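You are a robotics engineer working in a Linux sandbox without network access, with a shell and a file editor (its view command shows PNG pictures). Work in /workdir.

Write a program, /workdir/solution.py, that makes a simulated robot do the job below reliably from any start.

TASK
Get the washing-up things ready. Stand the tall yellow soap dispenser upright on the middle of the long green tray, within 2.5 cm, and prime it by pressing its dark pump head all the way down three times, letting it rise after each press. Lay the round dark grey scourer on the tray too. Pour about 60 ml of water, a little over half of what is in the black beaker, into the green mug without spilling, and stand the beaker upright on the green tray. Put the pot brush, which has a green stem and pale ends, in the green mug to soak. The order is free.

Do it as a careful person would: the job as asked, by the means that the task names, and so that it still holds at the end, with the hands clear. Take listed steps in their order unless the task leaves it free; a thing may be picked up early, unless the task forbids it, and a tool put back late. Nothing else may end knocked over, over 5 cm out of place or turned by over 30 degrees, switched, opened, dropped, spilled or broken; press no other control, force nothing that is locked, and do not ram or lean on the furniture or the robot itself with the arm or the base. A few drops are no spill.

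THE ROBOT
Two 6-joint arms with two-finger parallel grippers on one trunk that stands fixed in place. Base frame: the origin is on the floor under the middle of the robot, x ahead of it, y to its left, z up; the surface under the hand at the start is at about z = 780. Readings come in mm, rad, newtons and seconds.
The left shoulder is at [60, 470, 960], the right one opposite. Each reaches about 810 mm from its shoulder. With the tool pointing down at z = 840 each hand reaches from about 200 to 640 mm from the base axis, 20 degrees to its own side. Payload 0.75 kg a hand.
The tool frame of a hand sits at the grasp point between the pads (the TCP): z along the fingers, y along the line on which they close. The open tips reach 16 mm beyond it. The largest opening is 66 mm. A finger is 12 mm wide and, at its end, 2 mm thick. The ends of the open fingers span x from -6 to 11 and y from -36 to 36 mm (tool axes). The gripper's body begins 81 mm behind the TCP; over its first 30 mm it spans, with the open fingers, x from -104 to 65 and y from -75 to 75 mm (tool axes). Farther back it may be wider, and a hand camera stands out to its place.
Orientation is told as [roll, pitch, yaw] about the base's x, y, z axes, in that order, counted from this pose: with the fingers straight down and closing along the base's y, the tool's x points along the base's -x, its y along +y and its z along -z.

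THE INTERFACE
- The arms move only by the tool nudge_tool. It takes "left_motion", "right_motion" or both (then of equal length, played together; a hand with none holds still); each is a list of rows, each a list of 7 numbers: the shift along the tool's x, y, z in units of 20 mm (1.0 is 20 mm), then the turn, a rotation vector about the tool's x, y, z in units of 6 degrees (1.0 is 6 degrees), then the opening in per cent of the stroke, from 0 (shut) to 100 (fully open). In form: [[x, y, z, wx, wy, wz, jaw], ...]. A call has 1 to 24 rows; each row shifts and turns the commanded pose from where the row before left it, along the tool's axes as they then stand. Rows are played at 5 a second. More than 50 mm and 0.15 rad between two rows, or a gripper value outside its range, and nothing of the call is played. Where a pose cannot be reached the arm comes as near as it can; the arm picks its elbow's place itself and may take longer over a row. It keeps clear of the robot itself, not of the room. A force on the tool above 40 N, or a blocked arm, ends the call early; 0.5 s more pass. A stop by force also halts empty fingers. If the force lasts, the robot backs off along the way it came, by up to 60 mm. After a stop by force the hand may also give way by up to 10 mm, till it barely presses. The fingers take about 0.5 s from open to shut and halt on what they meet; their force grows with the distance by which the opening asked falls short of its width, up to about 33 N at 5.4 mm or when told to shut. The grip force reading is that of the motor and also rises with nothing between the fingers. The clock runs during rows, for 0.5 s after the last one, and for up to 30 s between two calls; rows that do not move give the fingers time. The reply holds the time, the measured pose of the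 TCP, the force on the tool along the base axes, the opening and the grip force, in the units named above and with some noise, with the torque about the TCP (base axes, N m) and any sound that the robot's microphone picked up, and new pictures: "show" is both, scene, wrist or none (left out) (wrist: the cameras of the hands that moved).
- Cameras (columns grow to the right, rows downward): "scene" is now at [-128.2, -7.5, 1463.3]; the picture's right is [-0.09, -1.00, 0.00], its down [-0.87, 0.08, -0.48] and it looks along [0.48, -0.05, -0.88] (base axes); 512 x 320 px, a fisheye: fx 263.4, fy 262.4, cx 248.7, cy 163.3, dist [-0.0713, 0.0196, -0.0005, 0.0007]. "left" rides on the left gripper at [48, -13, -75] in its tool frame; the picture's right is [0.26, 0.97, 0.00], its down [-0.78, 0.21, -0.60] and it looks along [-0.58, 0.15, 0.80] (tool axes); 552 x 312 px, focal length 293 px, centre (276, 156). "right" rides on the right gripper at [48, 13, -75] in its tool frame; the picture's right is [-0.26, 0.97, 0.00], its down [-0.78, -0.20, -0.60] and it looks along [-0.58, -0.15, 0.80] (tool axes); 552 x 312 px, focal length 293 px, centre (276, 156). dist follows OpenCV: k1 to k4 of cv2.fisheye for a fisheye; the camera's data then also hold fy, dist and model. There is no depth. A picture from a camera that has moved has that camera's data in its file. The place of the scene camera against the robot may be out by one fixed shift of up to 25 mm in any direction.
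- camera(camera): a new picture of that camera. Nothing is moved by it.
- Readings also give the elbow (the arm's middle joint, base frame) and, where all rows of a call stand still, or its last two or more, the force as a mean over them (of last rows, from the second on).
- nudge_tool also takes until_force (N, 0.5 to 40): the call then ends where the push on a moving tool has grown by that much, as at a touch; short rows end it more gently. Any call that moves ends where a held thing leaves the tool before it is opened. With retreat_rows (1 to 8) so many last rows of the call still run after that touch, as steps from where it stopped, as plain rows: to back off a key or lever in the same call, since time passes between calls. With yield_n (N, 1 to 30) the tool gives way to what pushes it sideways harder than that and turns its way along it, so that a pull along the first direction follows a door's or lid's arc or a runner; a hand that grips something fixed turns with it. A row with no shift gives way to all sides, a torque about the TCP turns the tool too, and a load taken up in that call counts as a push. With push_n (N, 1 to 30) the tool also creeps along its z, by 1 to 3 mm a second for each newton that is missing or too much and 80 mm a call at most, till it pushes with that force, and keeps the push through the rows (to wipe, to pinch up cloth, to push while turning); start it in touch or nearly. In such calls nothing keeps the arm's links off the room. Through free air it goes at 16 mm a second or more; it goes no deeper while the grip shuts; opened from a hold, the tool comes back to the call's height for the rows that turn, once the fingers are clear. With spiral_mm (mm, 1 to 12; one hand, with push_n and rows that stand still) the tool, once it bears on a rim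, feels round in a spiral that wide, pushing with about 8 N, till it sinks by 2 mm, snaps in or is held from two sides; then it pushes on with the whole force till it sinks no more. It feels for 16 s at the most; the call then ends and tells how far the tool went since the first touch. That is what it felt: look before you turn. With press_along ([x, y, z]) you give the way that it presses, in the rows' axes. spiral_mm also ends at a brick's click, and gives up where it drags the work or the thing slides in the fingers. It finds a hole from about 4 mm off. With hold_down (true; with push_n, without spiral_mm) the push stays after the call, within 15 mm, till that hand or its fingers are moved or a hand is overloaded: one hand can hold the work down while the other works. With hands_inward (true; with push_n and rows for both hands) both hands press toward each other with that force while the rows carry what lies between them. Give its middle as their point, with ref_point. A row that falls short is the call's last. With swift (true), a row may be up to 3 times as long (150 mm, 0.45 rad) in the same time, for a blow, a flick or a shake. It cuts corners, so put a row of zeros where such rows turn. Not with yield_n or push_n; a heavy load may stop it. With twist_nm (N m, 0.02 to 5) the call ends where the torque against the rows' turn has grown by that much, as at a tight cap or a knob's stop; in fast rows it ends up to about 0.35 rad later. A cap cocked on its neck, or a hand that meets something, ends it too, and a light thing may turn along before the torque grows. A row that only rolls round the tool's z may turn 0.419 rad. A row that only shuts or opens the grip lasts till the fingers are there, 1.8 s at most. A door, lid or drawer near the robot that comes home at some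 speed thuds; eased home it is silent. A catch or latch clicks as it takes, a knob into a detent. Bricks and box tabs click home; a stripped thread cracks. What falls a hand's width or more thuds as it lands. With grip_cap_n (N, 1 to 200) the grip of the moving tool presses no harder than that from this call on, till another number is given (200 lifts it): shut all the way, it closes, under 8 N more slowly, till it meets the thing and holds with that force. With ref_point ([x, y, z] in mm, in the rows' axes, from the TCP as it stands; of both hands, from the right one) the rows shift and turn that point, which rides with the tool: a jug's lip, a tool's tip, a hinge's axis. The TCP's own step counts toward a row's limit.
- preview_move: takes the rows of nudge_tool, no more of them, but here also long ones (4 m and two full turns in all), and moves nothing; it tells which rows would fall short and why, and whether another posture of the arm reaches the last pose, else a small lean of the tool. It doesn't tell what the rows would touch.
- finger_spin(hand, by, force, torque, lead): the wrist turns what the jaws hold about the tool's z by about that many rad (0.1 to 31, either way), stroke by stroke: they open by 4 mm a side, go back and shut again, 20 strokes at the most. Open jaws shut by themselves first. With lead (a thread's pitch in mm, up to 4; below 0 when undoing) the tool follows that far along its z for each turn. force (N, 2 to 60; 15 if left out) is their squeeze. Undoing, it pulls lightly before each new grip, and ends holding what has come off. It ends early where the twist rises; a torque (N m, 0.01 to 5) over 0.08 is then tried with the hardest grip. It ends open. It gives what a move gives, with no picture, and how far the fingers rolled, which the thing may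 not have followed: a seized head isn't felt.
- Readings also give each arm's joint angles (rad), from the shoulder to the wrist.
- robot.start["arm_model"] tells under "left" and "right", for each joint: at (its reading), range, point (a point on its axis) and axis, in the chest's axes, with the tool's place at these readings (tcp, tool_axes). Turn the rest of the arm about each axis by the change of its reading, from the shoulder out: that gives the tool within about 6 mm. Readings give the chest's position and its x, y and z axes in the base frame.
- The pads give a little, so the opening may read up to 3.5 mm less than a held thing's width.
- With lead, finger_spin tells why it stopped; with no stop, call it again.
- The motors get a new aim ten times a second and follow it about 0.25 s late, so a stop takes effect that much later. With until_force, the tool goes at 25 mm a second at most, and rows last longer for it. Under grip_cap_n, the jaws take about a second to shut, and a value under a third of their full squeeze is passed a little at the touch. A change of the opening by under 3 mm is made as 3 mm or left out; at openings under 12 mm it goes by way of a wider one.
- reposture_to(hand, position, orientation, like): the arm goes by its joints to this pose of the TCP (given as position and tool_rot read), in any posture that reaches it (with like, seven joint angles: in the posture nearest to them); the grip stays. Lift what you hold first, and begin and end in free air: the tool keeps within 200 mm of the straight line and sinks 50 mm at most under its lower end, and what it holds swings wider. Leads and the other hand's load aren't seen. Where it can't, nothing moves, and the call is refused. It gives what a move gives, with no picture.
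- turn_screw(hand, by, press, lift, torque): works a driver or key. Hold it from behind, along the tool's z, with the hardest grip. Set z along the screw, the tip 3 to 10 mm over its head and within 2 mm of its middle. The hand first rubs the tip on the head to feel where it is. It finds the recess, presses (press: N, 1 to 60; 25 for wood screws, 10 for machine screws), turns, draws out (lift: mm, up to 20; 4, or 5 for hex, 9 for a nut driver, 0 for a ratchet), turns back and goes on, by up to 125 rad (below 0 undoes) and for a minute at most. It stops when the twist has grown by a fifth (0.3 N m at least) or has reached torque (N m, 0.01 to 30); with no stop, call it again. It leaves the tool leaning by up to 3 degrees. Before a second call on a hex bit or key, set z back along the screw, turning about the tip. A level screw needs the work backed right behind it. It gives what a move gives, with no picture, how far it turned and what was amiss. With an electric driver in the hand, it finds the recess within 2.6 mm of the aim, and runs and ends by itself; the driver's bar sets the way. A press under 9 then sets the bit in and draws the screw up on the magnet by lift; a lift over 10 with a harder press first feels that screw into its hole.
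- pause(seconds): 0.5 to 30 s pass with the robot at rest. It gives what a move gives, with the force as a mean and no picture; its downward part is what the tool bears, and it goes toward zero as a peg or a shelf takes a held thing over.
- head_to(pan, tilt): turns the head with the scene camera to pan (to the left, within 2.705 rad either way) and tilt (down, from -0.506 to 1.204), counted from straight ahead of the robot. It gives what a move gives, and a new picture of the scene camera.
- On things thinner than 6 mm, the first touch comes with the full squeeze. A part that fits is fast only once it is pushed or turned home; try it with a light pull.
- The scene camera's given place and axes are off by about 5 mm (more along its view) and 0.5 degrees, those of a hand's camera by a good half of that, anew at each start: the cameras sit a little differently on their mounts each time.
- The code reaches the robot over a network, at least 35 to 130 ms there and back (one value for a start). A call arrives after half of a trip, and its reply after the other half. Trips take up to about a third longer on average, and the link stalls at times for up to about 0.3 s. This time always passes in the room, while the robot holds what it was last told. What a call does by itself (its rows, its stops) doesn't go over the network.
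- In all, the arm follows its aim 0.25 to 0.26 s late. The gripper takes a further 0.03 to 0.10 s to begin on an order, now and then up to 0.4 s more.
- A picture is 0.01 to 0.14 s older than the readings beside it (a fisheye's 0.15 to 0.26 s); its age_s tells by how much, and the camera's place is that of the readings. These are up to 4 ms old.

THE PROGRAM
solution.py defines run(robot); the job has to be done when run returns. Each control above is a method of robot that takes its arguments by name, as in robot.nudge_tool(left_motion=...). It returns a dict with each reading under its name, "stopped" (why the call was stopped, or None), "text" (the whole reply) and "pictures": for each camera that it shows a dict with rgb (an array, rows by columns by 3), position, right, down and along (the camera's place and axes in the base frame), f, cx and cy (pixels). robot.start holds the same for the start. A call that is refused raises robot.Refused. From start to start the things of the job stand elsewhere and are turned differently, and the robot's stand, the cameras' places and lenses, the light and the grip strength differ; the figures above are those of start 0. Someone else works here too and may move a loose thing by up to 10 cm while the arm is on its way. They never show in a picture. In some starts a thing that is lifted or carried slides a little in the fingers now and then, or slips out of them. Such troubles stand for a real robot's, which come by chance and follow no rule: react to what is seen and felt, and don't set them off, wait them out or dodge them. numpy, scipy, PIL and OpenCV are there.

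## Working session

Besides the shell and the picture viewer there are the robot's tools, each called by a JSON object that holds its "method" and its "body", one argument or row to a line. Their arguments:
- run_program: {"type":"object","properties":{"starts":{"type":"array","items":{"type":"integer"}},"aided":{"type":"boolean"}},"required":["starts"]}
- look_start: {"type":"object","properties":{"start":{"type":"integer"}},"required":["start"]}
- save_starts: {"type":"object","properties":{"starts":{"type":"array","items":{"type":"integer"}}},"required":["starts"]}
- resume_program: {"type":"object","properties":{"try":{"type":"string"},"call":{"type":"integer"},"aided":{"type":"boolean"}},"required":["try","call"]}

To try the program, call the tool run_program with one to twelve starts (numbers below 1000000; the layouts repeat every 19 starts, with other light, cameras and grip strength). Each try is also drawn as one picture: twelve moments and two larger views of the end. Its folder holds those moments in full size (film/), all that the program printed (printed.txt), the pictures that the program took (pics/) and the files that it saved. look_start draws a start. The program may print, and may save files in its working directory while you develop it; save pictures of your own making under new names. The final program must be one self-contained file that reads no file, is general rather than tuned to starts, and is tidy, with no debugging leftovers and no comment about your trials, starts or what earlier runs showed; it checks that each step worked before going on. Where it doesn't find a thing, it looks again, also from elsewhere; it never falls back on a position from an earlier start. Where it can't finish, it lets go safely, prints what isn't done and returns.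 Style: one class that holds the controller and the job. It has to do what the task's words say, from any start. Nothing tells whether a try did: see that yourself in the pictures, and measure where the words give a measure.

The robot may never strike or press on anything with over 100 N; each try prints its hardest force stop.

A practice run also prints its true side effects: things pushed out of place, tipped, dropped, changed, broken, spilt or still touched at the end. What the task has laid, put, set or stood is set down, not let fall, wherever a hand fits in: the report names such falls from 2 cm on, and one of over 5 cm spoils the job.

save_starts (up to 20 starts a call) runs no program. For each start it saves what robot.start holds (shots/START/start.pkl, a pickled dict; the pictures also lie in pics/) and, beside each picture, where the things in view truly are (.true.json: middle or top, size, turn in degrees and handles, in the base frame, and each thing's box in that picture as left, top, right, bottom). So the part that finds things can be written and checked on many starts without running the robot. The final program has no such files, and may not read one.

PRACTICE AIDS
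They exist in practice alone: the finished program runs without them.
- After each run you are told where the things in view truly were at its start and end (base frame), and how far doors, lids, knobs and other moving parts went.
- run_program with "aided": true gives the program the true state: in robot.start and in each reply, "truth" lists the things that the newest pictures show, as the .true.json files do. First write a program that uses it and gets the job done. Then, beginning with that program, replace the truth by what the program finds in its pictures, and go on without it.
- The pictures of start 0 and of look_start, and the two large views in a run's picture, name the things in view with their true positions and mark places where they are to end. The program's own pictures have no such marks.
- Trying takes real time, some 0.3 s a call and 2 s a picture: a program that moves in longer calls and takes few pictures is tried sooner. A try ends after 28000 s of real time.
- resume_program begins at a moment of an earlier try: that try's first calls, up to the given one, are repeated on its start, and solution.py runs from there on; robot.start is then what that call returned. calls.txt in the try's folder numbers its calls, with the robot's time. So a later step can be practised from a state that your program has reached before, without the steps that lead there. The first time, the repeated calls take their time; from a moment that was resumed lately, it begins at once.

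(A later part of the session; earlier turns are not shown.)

{"method": "run_program", "body": {
  "starts": [43,44,45,46,47,48,49,50,51,52],
  "aided": true
}}

```text
start 43: the program ran to its end; ended at 336 s after 222 calls; force stops 0; side effects: none; picture: runs/066_start43/film.png
truly, at the start (base frame, mm): soap dispenser middle [403.0, 175.0, 887.0], turned 6.0 degrees; sponge tray middle [554.0, -5.0, 788.0], turned 95.0 degrees; soap pump middle [405.0, 158.0, 1024.0], slid to -0.0 (shut 0.0, open 14.0); steel scourer middle [486.0, -334.0, 793.0], turned -69.0 degrees; beaker middle [414.0, 62.0, 823.0], turned -57.0 degrees; tea mug middle [292.0, -113.0, 828.0], turned -59.0 degrees; pot brush middle [391.0, -152.0, 839.0], turned -152.0 degrees; water jug middle [350.0, 409.0, 845.0], turned -90.0 degrees; rice measure middle [540.0, 470.0, 815.0], turned -90.0 degrees
truly, at the end (base frame, mm): soap dispenser middle [551.0, -5.0, 891.0], turned 15.0 degrees; sponge tray middle [555.0, -5.0, 788.0], turned 95.0 degrees; soap pump middle [555.0, -22.0, 1028.0], slid to -0.0 (shut 0.0, open 14.0); steel scourer middle [560.0, -74.0, 797.0], turned -61.0 degrees; beaker middle [554.0, 70.0, 827.0], turned -45.0 degrees; tea mug middle [292.0, -113.0, 828.0], turned -59.0 degrees; pot brush middle [287.0, -100.0, 843.0], turned -121.0 degrees; water jug middle [350.0, 409.0, 845.0], turned -90.0 degrees; rice measure middle [540.0, 470.0, 815.0], turned -90.0 degrees
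truly, parts that move: soap pump slides from 0 (shut) to 14 (open) mm: -0 at the start, -0 to 14 on the way, -0 at the end; table stove knob turns from 0 (shut) to 150 (open) degrees: 0 at the start, 0 to 0 on the way, 0 at the end; cartridge lock lever slides from 0 (shut) to 28 (open) mm: 27.7 at the start, 27.7 to 27.7 on the way, 27.7 at the end; cartridge cover turns from 0 (shut) to 115 (open) degrees: -0 at the start, -0 to -0 on the way, -0 at the end; rice cooker cook key slides from 0 (shut) to 2 (open) mm: -0 at the start, -0 to -0 on the way, -0 at the end; rice cooker lid turns from 0 (shut) to 100 (open) degrees: -0 at the start, -0 to -0 on the way, -0 at the end
All is done.
scoR disL beaL beaker 111.0ml mug 59.9ml bruR calls 222 t 336 cpu 27

start 44: the program ran to its end; ended at 328 s after 222 calls; force stops 0; side effects: none; picture: runs/066_start44/film.png
truly, at the start (base frame, mm): soap dispenser middle [538.0, 203.0, 887.0], turned 102.0 degrees; sponge tray middle [604.0, -16.0, 788.0], turned -122.0 degrees; soap pump middle [555.0, 207.0, 1024.0], slid to -0.0 (shut 0.0, open 14.0); steel scourer middle [515.0, -206.0, 793.0], turned -158.0 degrees; beaker middle [305.0, 133.0, 823.0], turned -55.0 degrees; tea mug middle [415.0, 42.0, 828.0], turned -74.0 degrees; pot brush middle [403.0, -257.0, 839.0], turned 153.0 degrees; water jug middle [400.0, 460.0, 845.0], turned -90.0 degrees
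truly, at the end (base frame, mm): soap dispenser middle [599.0, -17.0, 891.0], turned 101.0 degrees; sponge tray middle [604.0, -16.0, 788.0], turned -122.0 degrees; soap pump middle [616.0, -14.0, 1028.0], slid to -0.0 (shut 0.0, open 14.0); steel scourer middle [561.0, -79.0, 797.0], turned -162.0 degrees; beaker middle [648.0, 53.0, 827.0], turned -61.0 degrees; tea mug middle [415.0, 42.0, 828.0], turned -74.0 degrees; pot brush middle [415.0, 57.0, 843.0], turned -159.0 degrees; water jug middle [400.0, 460.0, 845.0], turned -90.0 degrees
truly, parts that move: soap pump slides from 0 (shut) to 14 (open) mm: -0 at the start, -0 to 14 on the way, -0 at the end; rice cooker cook key slides from 0 (shut) to 2 (open) mm: -0 at the start, -0 to -0 on the way, -0 at the end; cartridge lock lever slides from 0 (shut) to 28 (open) mm: 27.7 at the start, 27.7 to 27.7 on the way, 27.7 at the end; table stove knob turns from 0 (shut) to 150 (open) degrees: 0 at the start, 0 to 0 on the way, 0 at the end; cartridge cover turns from 0 (shut) to 115 (open) degrees: -0 at the start, -0 to -0 on the way, -0 at the end; rice cooker lid turns from 0 (shut) to 100 (open) degrees: -0 at the start, -0 to -0 on the way, -0 at the end; sesame mill crank turns from 0 (shut) to 360 (open) degrees: -0 at the start, -0 to -0 on the way, -0 at the end
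All is done.
beaL beaker 112.3ml mug 57.2ml bruR scoR disL calls 222 t 328 cpu 26

start 45: the program ran to its end; ended at 382 s after 262 calls; force stops 0; side effects: none; picture: runs/066_start45/film.png
truly, at the start (base frame, mm): soap dispenser middle [364.0, 129.0, 887.0], turned 9.0 degrees; sponge tray middle [588.0, -122.0, 788.0], turned -80.0 degrees; soap pump middle [367.0, 112.0, 1024.0], slid to -0.0 (shut 0.0, open 14.0); steel scourer middle [391.0, -460.0, 793.0], turned -166.0 degrees; beaker middle [358.0, -63.0, 823.0], turned -65.0 degrees; tea mug middle [315.0, -167.0, 828.0], turned 166.0 degrees; pot brush middle [321.0, -351.0, 839.0], turned -102.0 degrees; water jug middle [350.0, 309.0, 845.0], turned -90.0 degrees
truly, at the end (base frame, mm): soap dispenser middle [588.0, -122.0, 891.0], turned -28.0 degrees; sponge tray middle [588.0, -122.0, 788.0], turned -80.0 degrees; soap pump middle [580.0, -137.0, 1028.0], slid to -0.0 (shut 0.0, open 14.0); steel scourer middle [605.0, -194.0, 797.0], turned -153.0 degrees; beaker middle [577.0, -39.0, 827.0], turned -29.0 degrees; tea mug middle [315.0, -167.0, 828.0], turned 166.0 degrees; pot brush middle [329.0, -171.0, 843.0], turned -132.0 degrees; water jug middle [350.0, 309.0, 845.0], turned -90.0 degrees
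truly, parts that move: soap pump slides from 0 (shut) to 14 (open) mm: -0 at the start, -0 to 14 on the way, -0 at the end; cartridge lock lever slides from 0 (shut) to 28 (open) mm: 27.7 at the start, 27.7 to 27.7 on the way, 27.7 at the end; table stove knob turns from 0 (shut) to 150 (open) degrees: 0 at the start, 0 to 0 on the way, 0 at the end; cartridge cover turns from 0 (shut) to 115 (open) degrees: -0 at the start, -0 to -0 on the way, -0 at the end; rice cooker cook key slides from 0 (shut) to 2 (open) mm: -0 at the start, -0 to -0 on the way, -0 at the end; rice cooker lid turns from 0 (shut) to 100 (open) degrees: -0 at the start, -0 to -0 on the way, -0 at the end; sesame mill crank turns from 0 (shut) to 360 (open) degrees: -0 at the start, -0 to -0 on the way, -0 at the end
All is done.
beaR beaker 111.7ml mug 60.2ml bruR scoR disL disR calls 262 t 382 cpu 32

start 46: the program ran to its end; ended at 326 s after 222 calls; force stops 0; side effects: none; picture: runs/066_start46/film.png
truly, at the start (base frame, mm): soap dispenser middle [418.0, 378.0, 887.0], turned -47.0 degrees; sponge tray middle [628.0, 132.0, 788.0], turned -86.0 degrees; soap pump middle [405.0, 366.0, 1024.0], slid to -0.0 (shut 0.0, open 14.0); steel scourer middle [487.0, -113.0, 793.0], turned -65.0 degrees; beaker middle [385.0, 280.0, 823.0], turned 114.0 degrees; tea mug middle [381.0, 84.0, 828.0], turned -94.0 degrees; pot brush middle [426.0, -223.0, 839.0], turned -56.0 degrees; floor fan vanes middle [12.0, -686.0, 990.0], turned to 0.0 degrees (shut 0.0, open 180.0); small pot middle [400.0, -700.0, 818.0], turned -90.0 degrees
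truly, at the end (base frame, mm): soap dispenser middle [627.0, 129.0, 891.0], turned -64.0 degrees; sponge tray middle [629.0, 131.0, 788.0], turned -86.0 degrees; soap pump middle [611.0, 121.0, 1028.0], slid to -0.0 (shut 0.0, open 14.0); steel scourer middle [634.0, 56.0, 797.0], turned -47.0 degrees; beaker middle [623.0, 206.0, 827.0], turned 143.0 degrees; tea mug middle [381.0, 85.0, 828.0], turned -95.0 degrees; pot brush middle [383.0, 100.0, 843.0], turned 37.0 degrees; water jug middle [400.0, 560.0, 845.0], turned -90.0 degrees; floor fan vanes middle [12.0, -686.0, 990.0], turned to 0.0 degrees (shut 0.0, open 180.0)
truly, parts that move: soap pump slides from 0 (shut) to 14 (open) mm: -0 at the start, -0 to 14 on the way, -0 at the end; floor fan vanes turns from 0 (shut) to 180 (open) degrees: 0 at the start, 0 to 0 on the way, 0 at the end; cartridge lock lever slides from 0 (shut) to 28 (open) mm: 27.7 at the start, 27.7 to 27.7 on the way, 27.7 at the end; table stove knob turns from 0 (shut) to 150 (open) degrees: 0 at the start, 0 to 0 on the way, 0 at the end; cartridge cover turns from 0 (shut) to 115 (open) degrees: -0 at the start, -0 to -0 on the way, -0 at the end; rice cooker cook key slides from 0 (shut) to 2 (open) mm: -0 at the start, -0 to -0 on the way, -0 at the end; rice cooker lid turns from 0 (shut) to 100 (open) degrees: -0 at the start, -0 to -0 on the way, -0 at the end
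All is done.
scoL disL beaL beaker 112.6ml mug 60.0ml bruR calls 222 t 326 cpu 27

start 47: the program ran to its end; ended at 328 s after 221 calls; force stops 0; side effects: none; picture: runs/066_start47/film.png
truly, at the start (base frame, mm): soap dispenser middle [450.0, 287.0, 887.0], turned -157.0 degrees; sponge tray middle [600.0, 66.0, 788.0], turned 105.0 degrees; soap pump middle [443.0, 303.0, 1024.0], slid to -0.0 (shut 0.0, open 14.0); steel scourer middle [379.0, -231.0, 793.0], turned -148.0 degrees; beaker middle [412.0, 132.0, 823.0], turned 15.0 degrees; tea mug middle [299.0, 84.0, 828.0], turned 81.0 degrees; pot brush middle [352.0, -43.0, 839.0], turned 71.0 degrees; small pot middle [350.0, -750.0, 818.0], turned -90.0 degrees
truly, at the end (base frame, mm): soap dispenser middle [596.0, 59.0, 891.0], turned -158.0 degrees; sponge tray middle [600.0, 66.0, 788.0], turned 105.0 degrees; soap pump middle [590.0, 75.0, 1028.0], slid to -0.0 (shut 0.0, open 14.0); steel scourer middle [617.0, -1.0, 797.0], turned 179.0 degrees; beaker middle [574.0, 139.0, 827.0], turned 51.0 degrees; tea mug middle [299.0, 84.0, 828.0], turned 81.0 degrees; pot brush middle [296.0, 72.0, 843.0], turned 80.0 degrees; water jug middle [350.0, 510.0, 845.0], turned -90.0 degrees
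truly, parts that move: soap pump slides from 0 (shut) to 14 (open) mm: -0 at the start, -0 to 14 on the way, -0 at the end; table stove knob turns from 0 (shut) to 150 (open) degrees: 0 at the start, 0 to 0 on the way, 0 at the end; cartridge lock lever slides from 0 (shut) to 28 (open) mm: 27.7 at the start, 27.7 to 27.7 on the way, 27.7 at the end; cartridge cover turns from 0 (shut) to 115 (open) degrees: -0 at the start, -0 to -0 on the way, -0 at the end; sesame mill crank turns from 0 (shut) to 360 (open) degrees: -0 at the start, -0 to -0 on the way, -0 at the end; rice cooker cook key slides from 0 (shut) to 2 (open) mm: -0 at the start, -0 to -0 on the way, -0 at the end; rice cooker lid turns from 0 (shut) to 100 (open) degrees: -0 at the start, -0 to -0 on the way, -0 at the end
All is done.
scoR disL beaL beaker 112.1ml mug 56.5ml bruR calls 221 t 328 cpu 28

start 48: the program ran to its end; ended at 318 s after 218 calls; force stops 0; side effects: none; picture: runs/066_start48/film.png
truly, at the start (base frame, mm): soap dispenser middle [497.0, 68.0, 887.0], turned -95.0 degrees; sponge tray middle [605.0, -39.0, 788.0], turned 99.0 degrees; soap pump middle [480.0, 70.0, 1024.0], slid to -0.0 (shut 0.0, open 14.0); steel scourer middle [478.0, -216.0, 793.0], turned 74.0 degrees; beaker middle [324.0, 103.0, 823.0], turned -50.0 degrees; tea mug middle [408.0, -58.0, 828.0], turned -11.0 degrees; pot brush middle [291.0, -201.0, 839.0], turned 134.0 degrees; water jug middle [350.0, 409.0, 845.0], turned -90.0 degrees; rice measure middle [540.0, 470.0, 815.0], turned -90.0 degrees
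truly, at the end (base frame, mm): soap dispenser middle [599.0, -41.0, 891.0], turned -85.0 degrees; sponge tray middle [607.0, -38.0, 788.0], turned 99.0 degrees; soap pump middle [582.0, -43.0, 1028.0], slid to -0.0 (shut 0.0, open 14.0); steel scourer middle [615.0, -109.0, 797.0], turned 64.0 degrees; beaker middle [594.0, 38.0, 827.0], turned 2.0 degrees; tea mug middle [409.0, -58.0, 828.0], turned -11.0 degrees; pot brush middle [393.0, -53.0, 843.0], turned 51.0 degrees; water jug middle [350.0, 409.0, 845.0], turned -90.0 degrees
truly, parts that move: soap pump slides from 0 (shut) to 14 (open) mm: -0 at the start, -0 to 14 on the way, -0 at the end; table stove knob turns from 0 (shut) to 150 (open) degrees: 0 at the start, 0 to 0 on the way, 0 at the end; cartridge lock lever slides from 0 (shut) to 28 (open) mm: 27.7 at the start, 27.7 to 27.7 on the way, 27.7 at the end; cartridge cover turns from 0 (shut) to 115 (open) degrees: -0 at the start, -0 to -0 on the way, -0 at the end; rice cooker cook key slides from 0 (shut) to 2 (open) mm: -0 at the start, -0 to -0 on the way, -0 at the end; rice cooker lid turns from 0 (shut) to 100 (open) degrees: -0 at the start, -0 to -0 on the way, -0 at the end; sesame mill crank turns from 0 (shut) to 360 (open) degrees: -0 at the start, -0 to -0 on the way, -0 at the end
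All is done.
scoR disL beaL beaker 112.0ml mug 59.1ml bruR calls 218 t 318 cpu 27

start 49: the program ran to its end; ended at 320 s after 219 calls; force stops 0; side effects: none; picture: runs/066_start49/film.png
truly, at the start (base frame, mm): soap dispenser middle [573.0, 164.0, 887.0], turned -92.0 degrees; sponge tray middle [623.0, -52.0, 788.0], turned 83.0 degrees; soap pump middle [556.0, 164.0, 1024.0], slid to -0.0 (shut 0.0, open 14.0); steel scourer middle [467.0, -350.0, 793.0], turned 74.0 degrees; beaker middle [392.0, 73.0, 823.0], turned -120.0 degrees; tea mug middle [363.0, -190.0, 828.0], turned -124.0 degrees; pot brush middle [372.0, -386.0, 839.0], turned 174.0 degrees; water jug middle [400.0, 409.0, 845.0], turned -90.0 degrees
truly, at the end (base frame, mm): soap dispenser middle [614.0, -56.0, 891.0], turned -81.0 degrees; sponge tray middle [622.0, -52.0, 788.0], turned 83.0 degrees; soap pump middle [596.0, -58.0, 1028.0], slid to -0.0 (shut 0.0, open 14.0); steel scourer middle [608.0, -124.0, 797.0], turned 77.0 degrees; beaker middle [635.0, 22.0, 827.0], turned -103.0 degrees; tea mug middle [363.0, -190.0, 828.0], turned -124.0 degrees; pot brush middle [370.0, -175.0, 843.0], turned -137.0 degrees; water jug middle [400.0, 409.0, 845.0], turned -90.0 degrees
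truly, parts that move: soap pump slides from 0 (shut) to 14 (open) mm: -0 at the start, -0 to 14 on the way, -0 at the end; rice cooker cook key slides from 0 (shut) to 2 (open) mm: -0 at the start, -0 to -0 on the way, -0 at the end; table stove knob turns from 0 (shut) to 150 (open) degrees: 0 at the start, 0 to 0 on the way, 0 at the end; cartridge lock lever slides from 0 (shut) to 28 (open) mm: 27.7 at the start, 27.7 to 27.7 on the way, 27.7 at the end; cartridge cover turns from 0 (shut) to 115 (open) degrees: -0 at the start, -0 to -0 on the way, -0 at the end; rice cooker lid turns from 0 (shut) to 100 (open) degrees: -0 at the start, -0 to -0 on the way, -0 at the end; sesame mill crank turns from 0 (shut) to 360 (open) degrees: -0 at the start, -0 to -0 on the way, -0 at the end
All is done.
beaR beaker 111.2ml mug 60.5ml bruR scoR disL calls 219 t 320 cpu 28

start 50: the program ran to its end; ended at 371 s after 233 calls; force stops 0; side effects: none; picture: runs/066_start50/film.png
truly, at the start (base frame, mm): soap dispenser middle [434.0, 283.0, 887.0], turned 130.0 degrees; sponge tray middle [639.0, 58.0, 788.0], turned -82.0 degrees; soap pump middle [447.0, 294.0, 1024.0], slid to -0.0 (shut 0.0, open 14.0); steel scourer middle [508.0, -302.0, 793.0], turned -176.0 degrees; beaker middle [448.0, 190.0, 823.0], turned -97.0 degrees; tea mug middle [399.0, -39.0, 828.0], turned -136.0 degrees; pot brush middle [324.0, -240.0, 839.0], turned -61.0 degrees
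truly, at the end (base frame, mm): soap dispenser middle [634.0, 57.0, 891.0], turned 121.0 degrees; sponge tray middle [639.0, 58.0, 788.0], turned -82.0 degrees; soap pump middle [649.0, 66.0, 1028.0], slid to -0.0 (shut 0.0, open 14.0); steel scourer middle [647.0, -15.0, 797.0], turned 165.0 degrees; beaker middle [629.0, 130.0, 827.0], turned -67.0 degrees; tea mug middle [399.0, -39.0, 828.0], turned -136.0 degrees; pot brush middle [407.0, -25.0, 843.0], turned -106.0 degrees; water jug middle [400.0, 459.0, 845.0], turned -90.0 degrees
truly, parts that move: soap pump slides from 0 (shut) to 14 (open) mm: -0 at the start, -0 to 14 on the way, -0 at the end; table stove knob turns from 0 (shut) to 150 (open) degrees: 0 at the start, 0 to 0 on the way, 0 at the end; cartridge lock lever slides from 0 (shut) to 28 (open) mm: 27.7 at the start, 27.7 to 27.7 on the way, 27.7 at the end; cartridge cover turns from 0 (shut) to 115 (open) degrees: -0 at the start, -0 to -0 on the way, -0 at the end; rice cooker cook key slides from 0 (shut) to 2 (open) mm: -0 at the start, -0 to -0 on the way, -0 at the end; rice cooker lid turns from 0 (shut) to 100 (open) degrees: -0 at the start, -0 to -0 on the way, -0 at the end
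Trying again: the dispenser is no longer where it was.
All is done.
scoR disL disL beaL beaker 111.3ml mug 57.2ml bruR calls 233 t 371 cpu 27

start 51: the program ran to its end; ended at 318 s after 223 calls; force stops 0; side effects: none; picture: runs/066_start51/film.png
truly, at the start (base frame, mm): soap dispenser middle [518.0, 232.0, 887.0], turned -137.0 degrees; sponge tray middle [581.0, 19.0, 788.0], turned -104.0 degrees; soap pump middle [506.0, 245.0, 1024.0], slid to -0.0 (shut 0.0, open 14.0); steel scourer middle [355.0, -93.0, 793.0], turned -85.0 degrees; beaker middle [395.0, 254.0, 823.0], turned -168.0 degrees; tea mug middle [390.0, 34.0, 828.0], turned 103.0 degrees; pot brush middle [387.0, -260.0, 839.0], turned 106.0 degrees; small pot middle [350.0, -750.0, 818.0], turned -90.0 degrees
truly, at the end (base frame, mm): soap dispenser middle [574.0, 20.0, 891.0], turned -151.0 degrees; sponge tray middle [583.0, 21.0, 788.0], turned -104.0 degrees; soap pump middle [565.0, 35.0, 1028.0], slid to -0.0 (shut 0.0, open 14.0); steel scourer middle [567.0, -46.0, 797.0], turned -96.0 degrees; beaker middle [602.0, 93.0, 827.0], turned -140.0 degrees; tea mug middle [390.0, 34.0, 828.0], turned 103.0 degrees; pot brush middle [394.0, 17.0, 843.0], turned 78.0 degrees; water jug middle [350.0, 510.0, 845.0], turned -90.0 degrees
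truly, parts that move: soap pump slides from 0 (shut) to 14 (open) mm: -0 at the start, -0 to 14 on the way, -0 at the end; table stove knob turns from 0 (shut) to 150 (open) degrees: 0 at the start, 0 to 0 on the way, 0 at the end; cartridge lock lever slides from 0 (shut) to 28 (open) mm: 27.7 at the start, 27.7 to 27.7 on the way, 27.7 at the end; cartridge cover turns from 0 (shut) to 115 (open) degrees: -0 at the start, -0 to -0 on the way, -0 at the end; sesame mill crank turns from 0 (shut) to 360 (open) degrees: -0 at the start, -0 to -0 on the way, -0 at the end; rice cooker lid turns from 0 (shut) to 100 (open) degrees: -0 at the start, -0 to -0 on the way, -0 at the end; rice cooker cook key slides from 0 (shut) to 2 (open) mm: -0 at the start, -0 to -0 on the way, -0 at the end
All is done.
scoR disL beaL beaker 112.5ml mug 56.9ml bruR calls 223 t 318 cpu 27

start 52: the program ran to its end; ended at 321 s after 221 calls; force stops 0; side effects: none; picture: runs/066_start52/film.png
truly, at the start (base frame, mm): soap dispenser middle [445.0, 168.0, 887.0], turned 162.0 degrees; sponge tray middle [594.0, -17.0, 788.0], turned -69.0 degrees; soap pump middle [451.0, 184.0, 1024.0], slid to -0.0 (shut 0.0, open 14.0); steel scourer middle [477.0, -363.0, 793.0], turned 121.0 degrees; beaker middle [377.0, 61.0, 823.0], turned -41.0 degrees; tea mug middle [406.0, -93.0, 828.0], turned -71.0 degrees; pot brush middle [295.0, -188.0, 839.0], turned 65.0 degrees; water jug middle [400.0, 409.0, 845.0], turned -90.0 degrees
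truly, at the end (base frame, mm): soap dispenser middle [592.0, -18.0, 891.0], turned 145.0 degrees; sponge tray middle [595.0, -16.0, 788.0], turned -69.0 degrees; soap pump middle [602.0, -4.0, 1028.0], slid to -0.0 (shut 0.0, open 14.0); steel scourer middle [621.0, -85.0, 797.0], turned 116.0 degrees; beaker middle [572.0, 56.0, 827.0], turned 5.0 degrees; tea mug middle [406.0, -93.0, 828.0], turned -71.0 degrees; pot brush middle [399.0, -82.0, 843.0], turned 48.0 degrees; water jug middle [400.0, 409.0, 845.0], turned -90.0 degrees
truly, parts that move: soap pump slides from 0 (shut) to 14 (open) mm: -0 at the start, -0 to 14 on the way, -0 at the end; table stove knob turns from 0 (shut) to 150 (open) degrees: 0 at the start, 0 to 0 on the way, 0 at the end; cartridge lock lever slides from 0 (shut) to 28 (open) mm: 27.7 at the start, 27.7 to 27.7 on the way, 27.7 at the end; cartridge cover turns from 0 (shut) to 115 (open) degrees: -0 at the start, -0 to -0 on the way, -0 at the end; rice cooker cook key slides from 0 (shut) to 2 (open) mm: -0 at the start, -0 to -0 on the way, -0 at the end; rice cooker lid turns from 0 (shut) to 100 (open) degrees: -0 at the start, -0 to -0 on the way, -0 at the end
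All is done.
scoR beaR beaker 113.6ml mug 58.7ml bruR disL calls 221 t 321 cpu 27
```

```bash
cd /workdir; cat dev/drops.py | head -20; export OMP_NUM_THREADS=1; python dev/drops.py '066*' 2>&1 | tail -3
```

```text
import pickle,sys,re,cv2,numpy as np
ims=[]
for run in sys.argv[1:]:
    log=open(f'/workdir/runs/{run}/log.txt').read()
    calls,pics=pickle.load(open(f'/workdir/runs/{run}/log.pkl','rb'))
    n=int(re.search(r'(\d+) water mug',log).group(1))
    p=[p for p in pics if p[0]<=n][-1]
    im=p[2]['pictures'][p[1]]['rgb'][...,::-1].copy()
    g=im.astype(np.float32); im=np.uint8(np.clip(g+2*(g-cv2.GaussianBlur(g,(0,0),6)),0,255))
    cv2.putText(im,run,(3,12),0,.45,(255,255,0)); ims.append(cv2.resize(im,None,fx=1.2,fy=1.2))
while len(ims)%2: ims.append(0*ims[0])
cv2.imwrite('/workdir/m0.png',np.vstack([np.hstack(ims[i:i+2]) for i in range(0,len(ims),2)]))
    log=open(f'/workdir/runs/{run}/log.txt').read()
        ~~~~^^^^^^^^^^^^^^^^^^^^^^^^^^^^^^^^
FileNotFoundError: [Errno 2] No such file or directory: '/workdir/runs/066*/log.txt'
```

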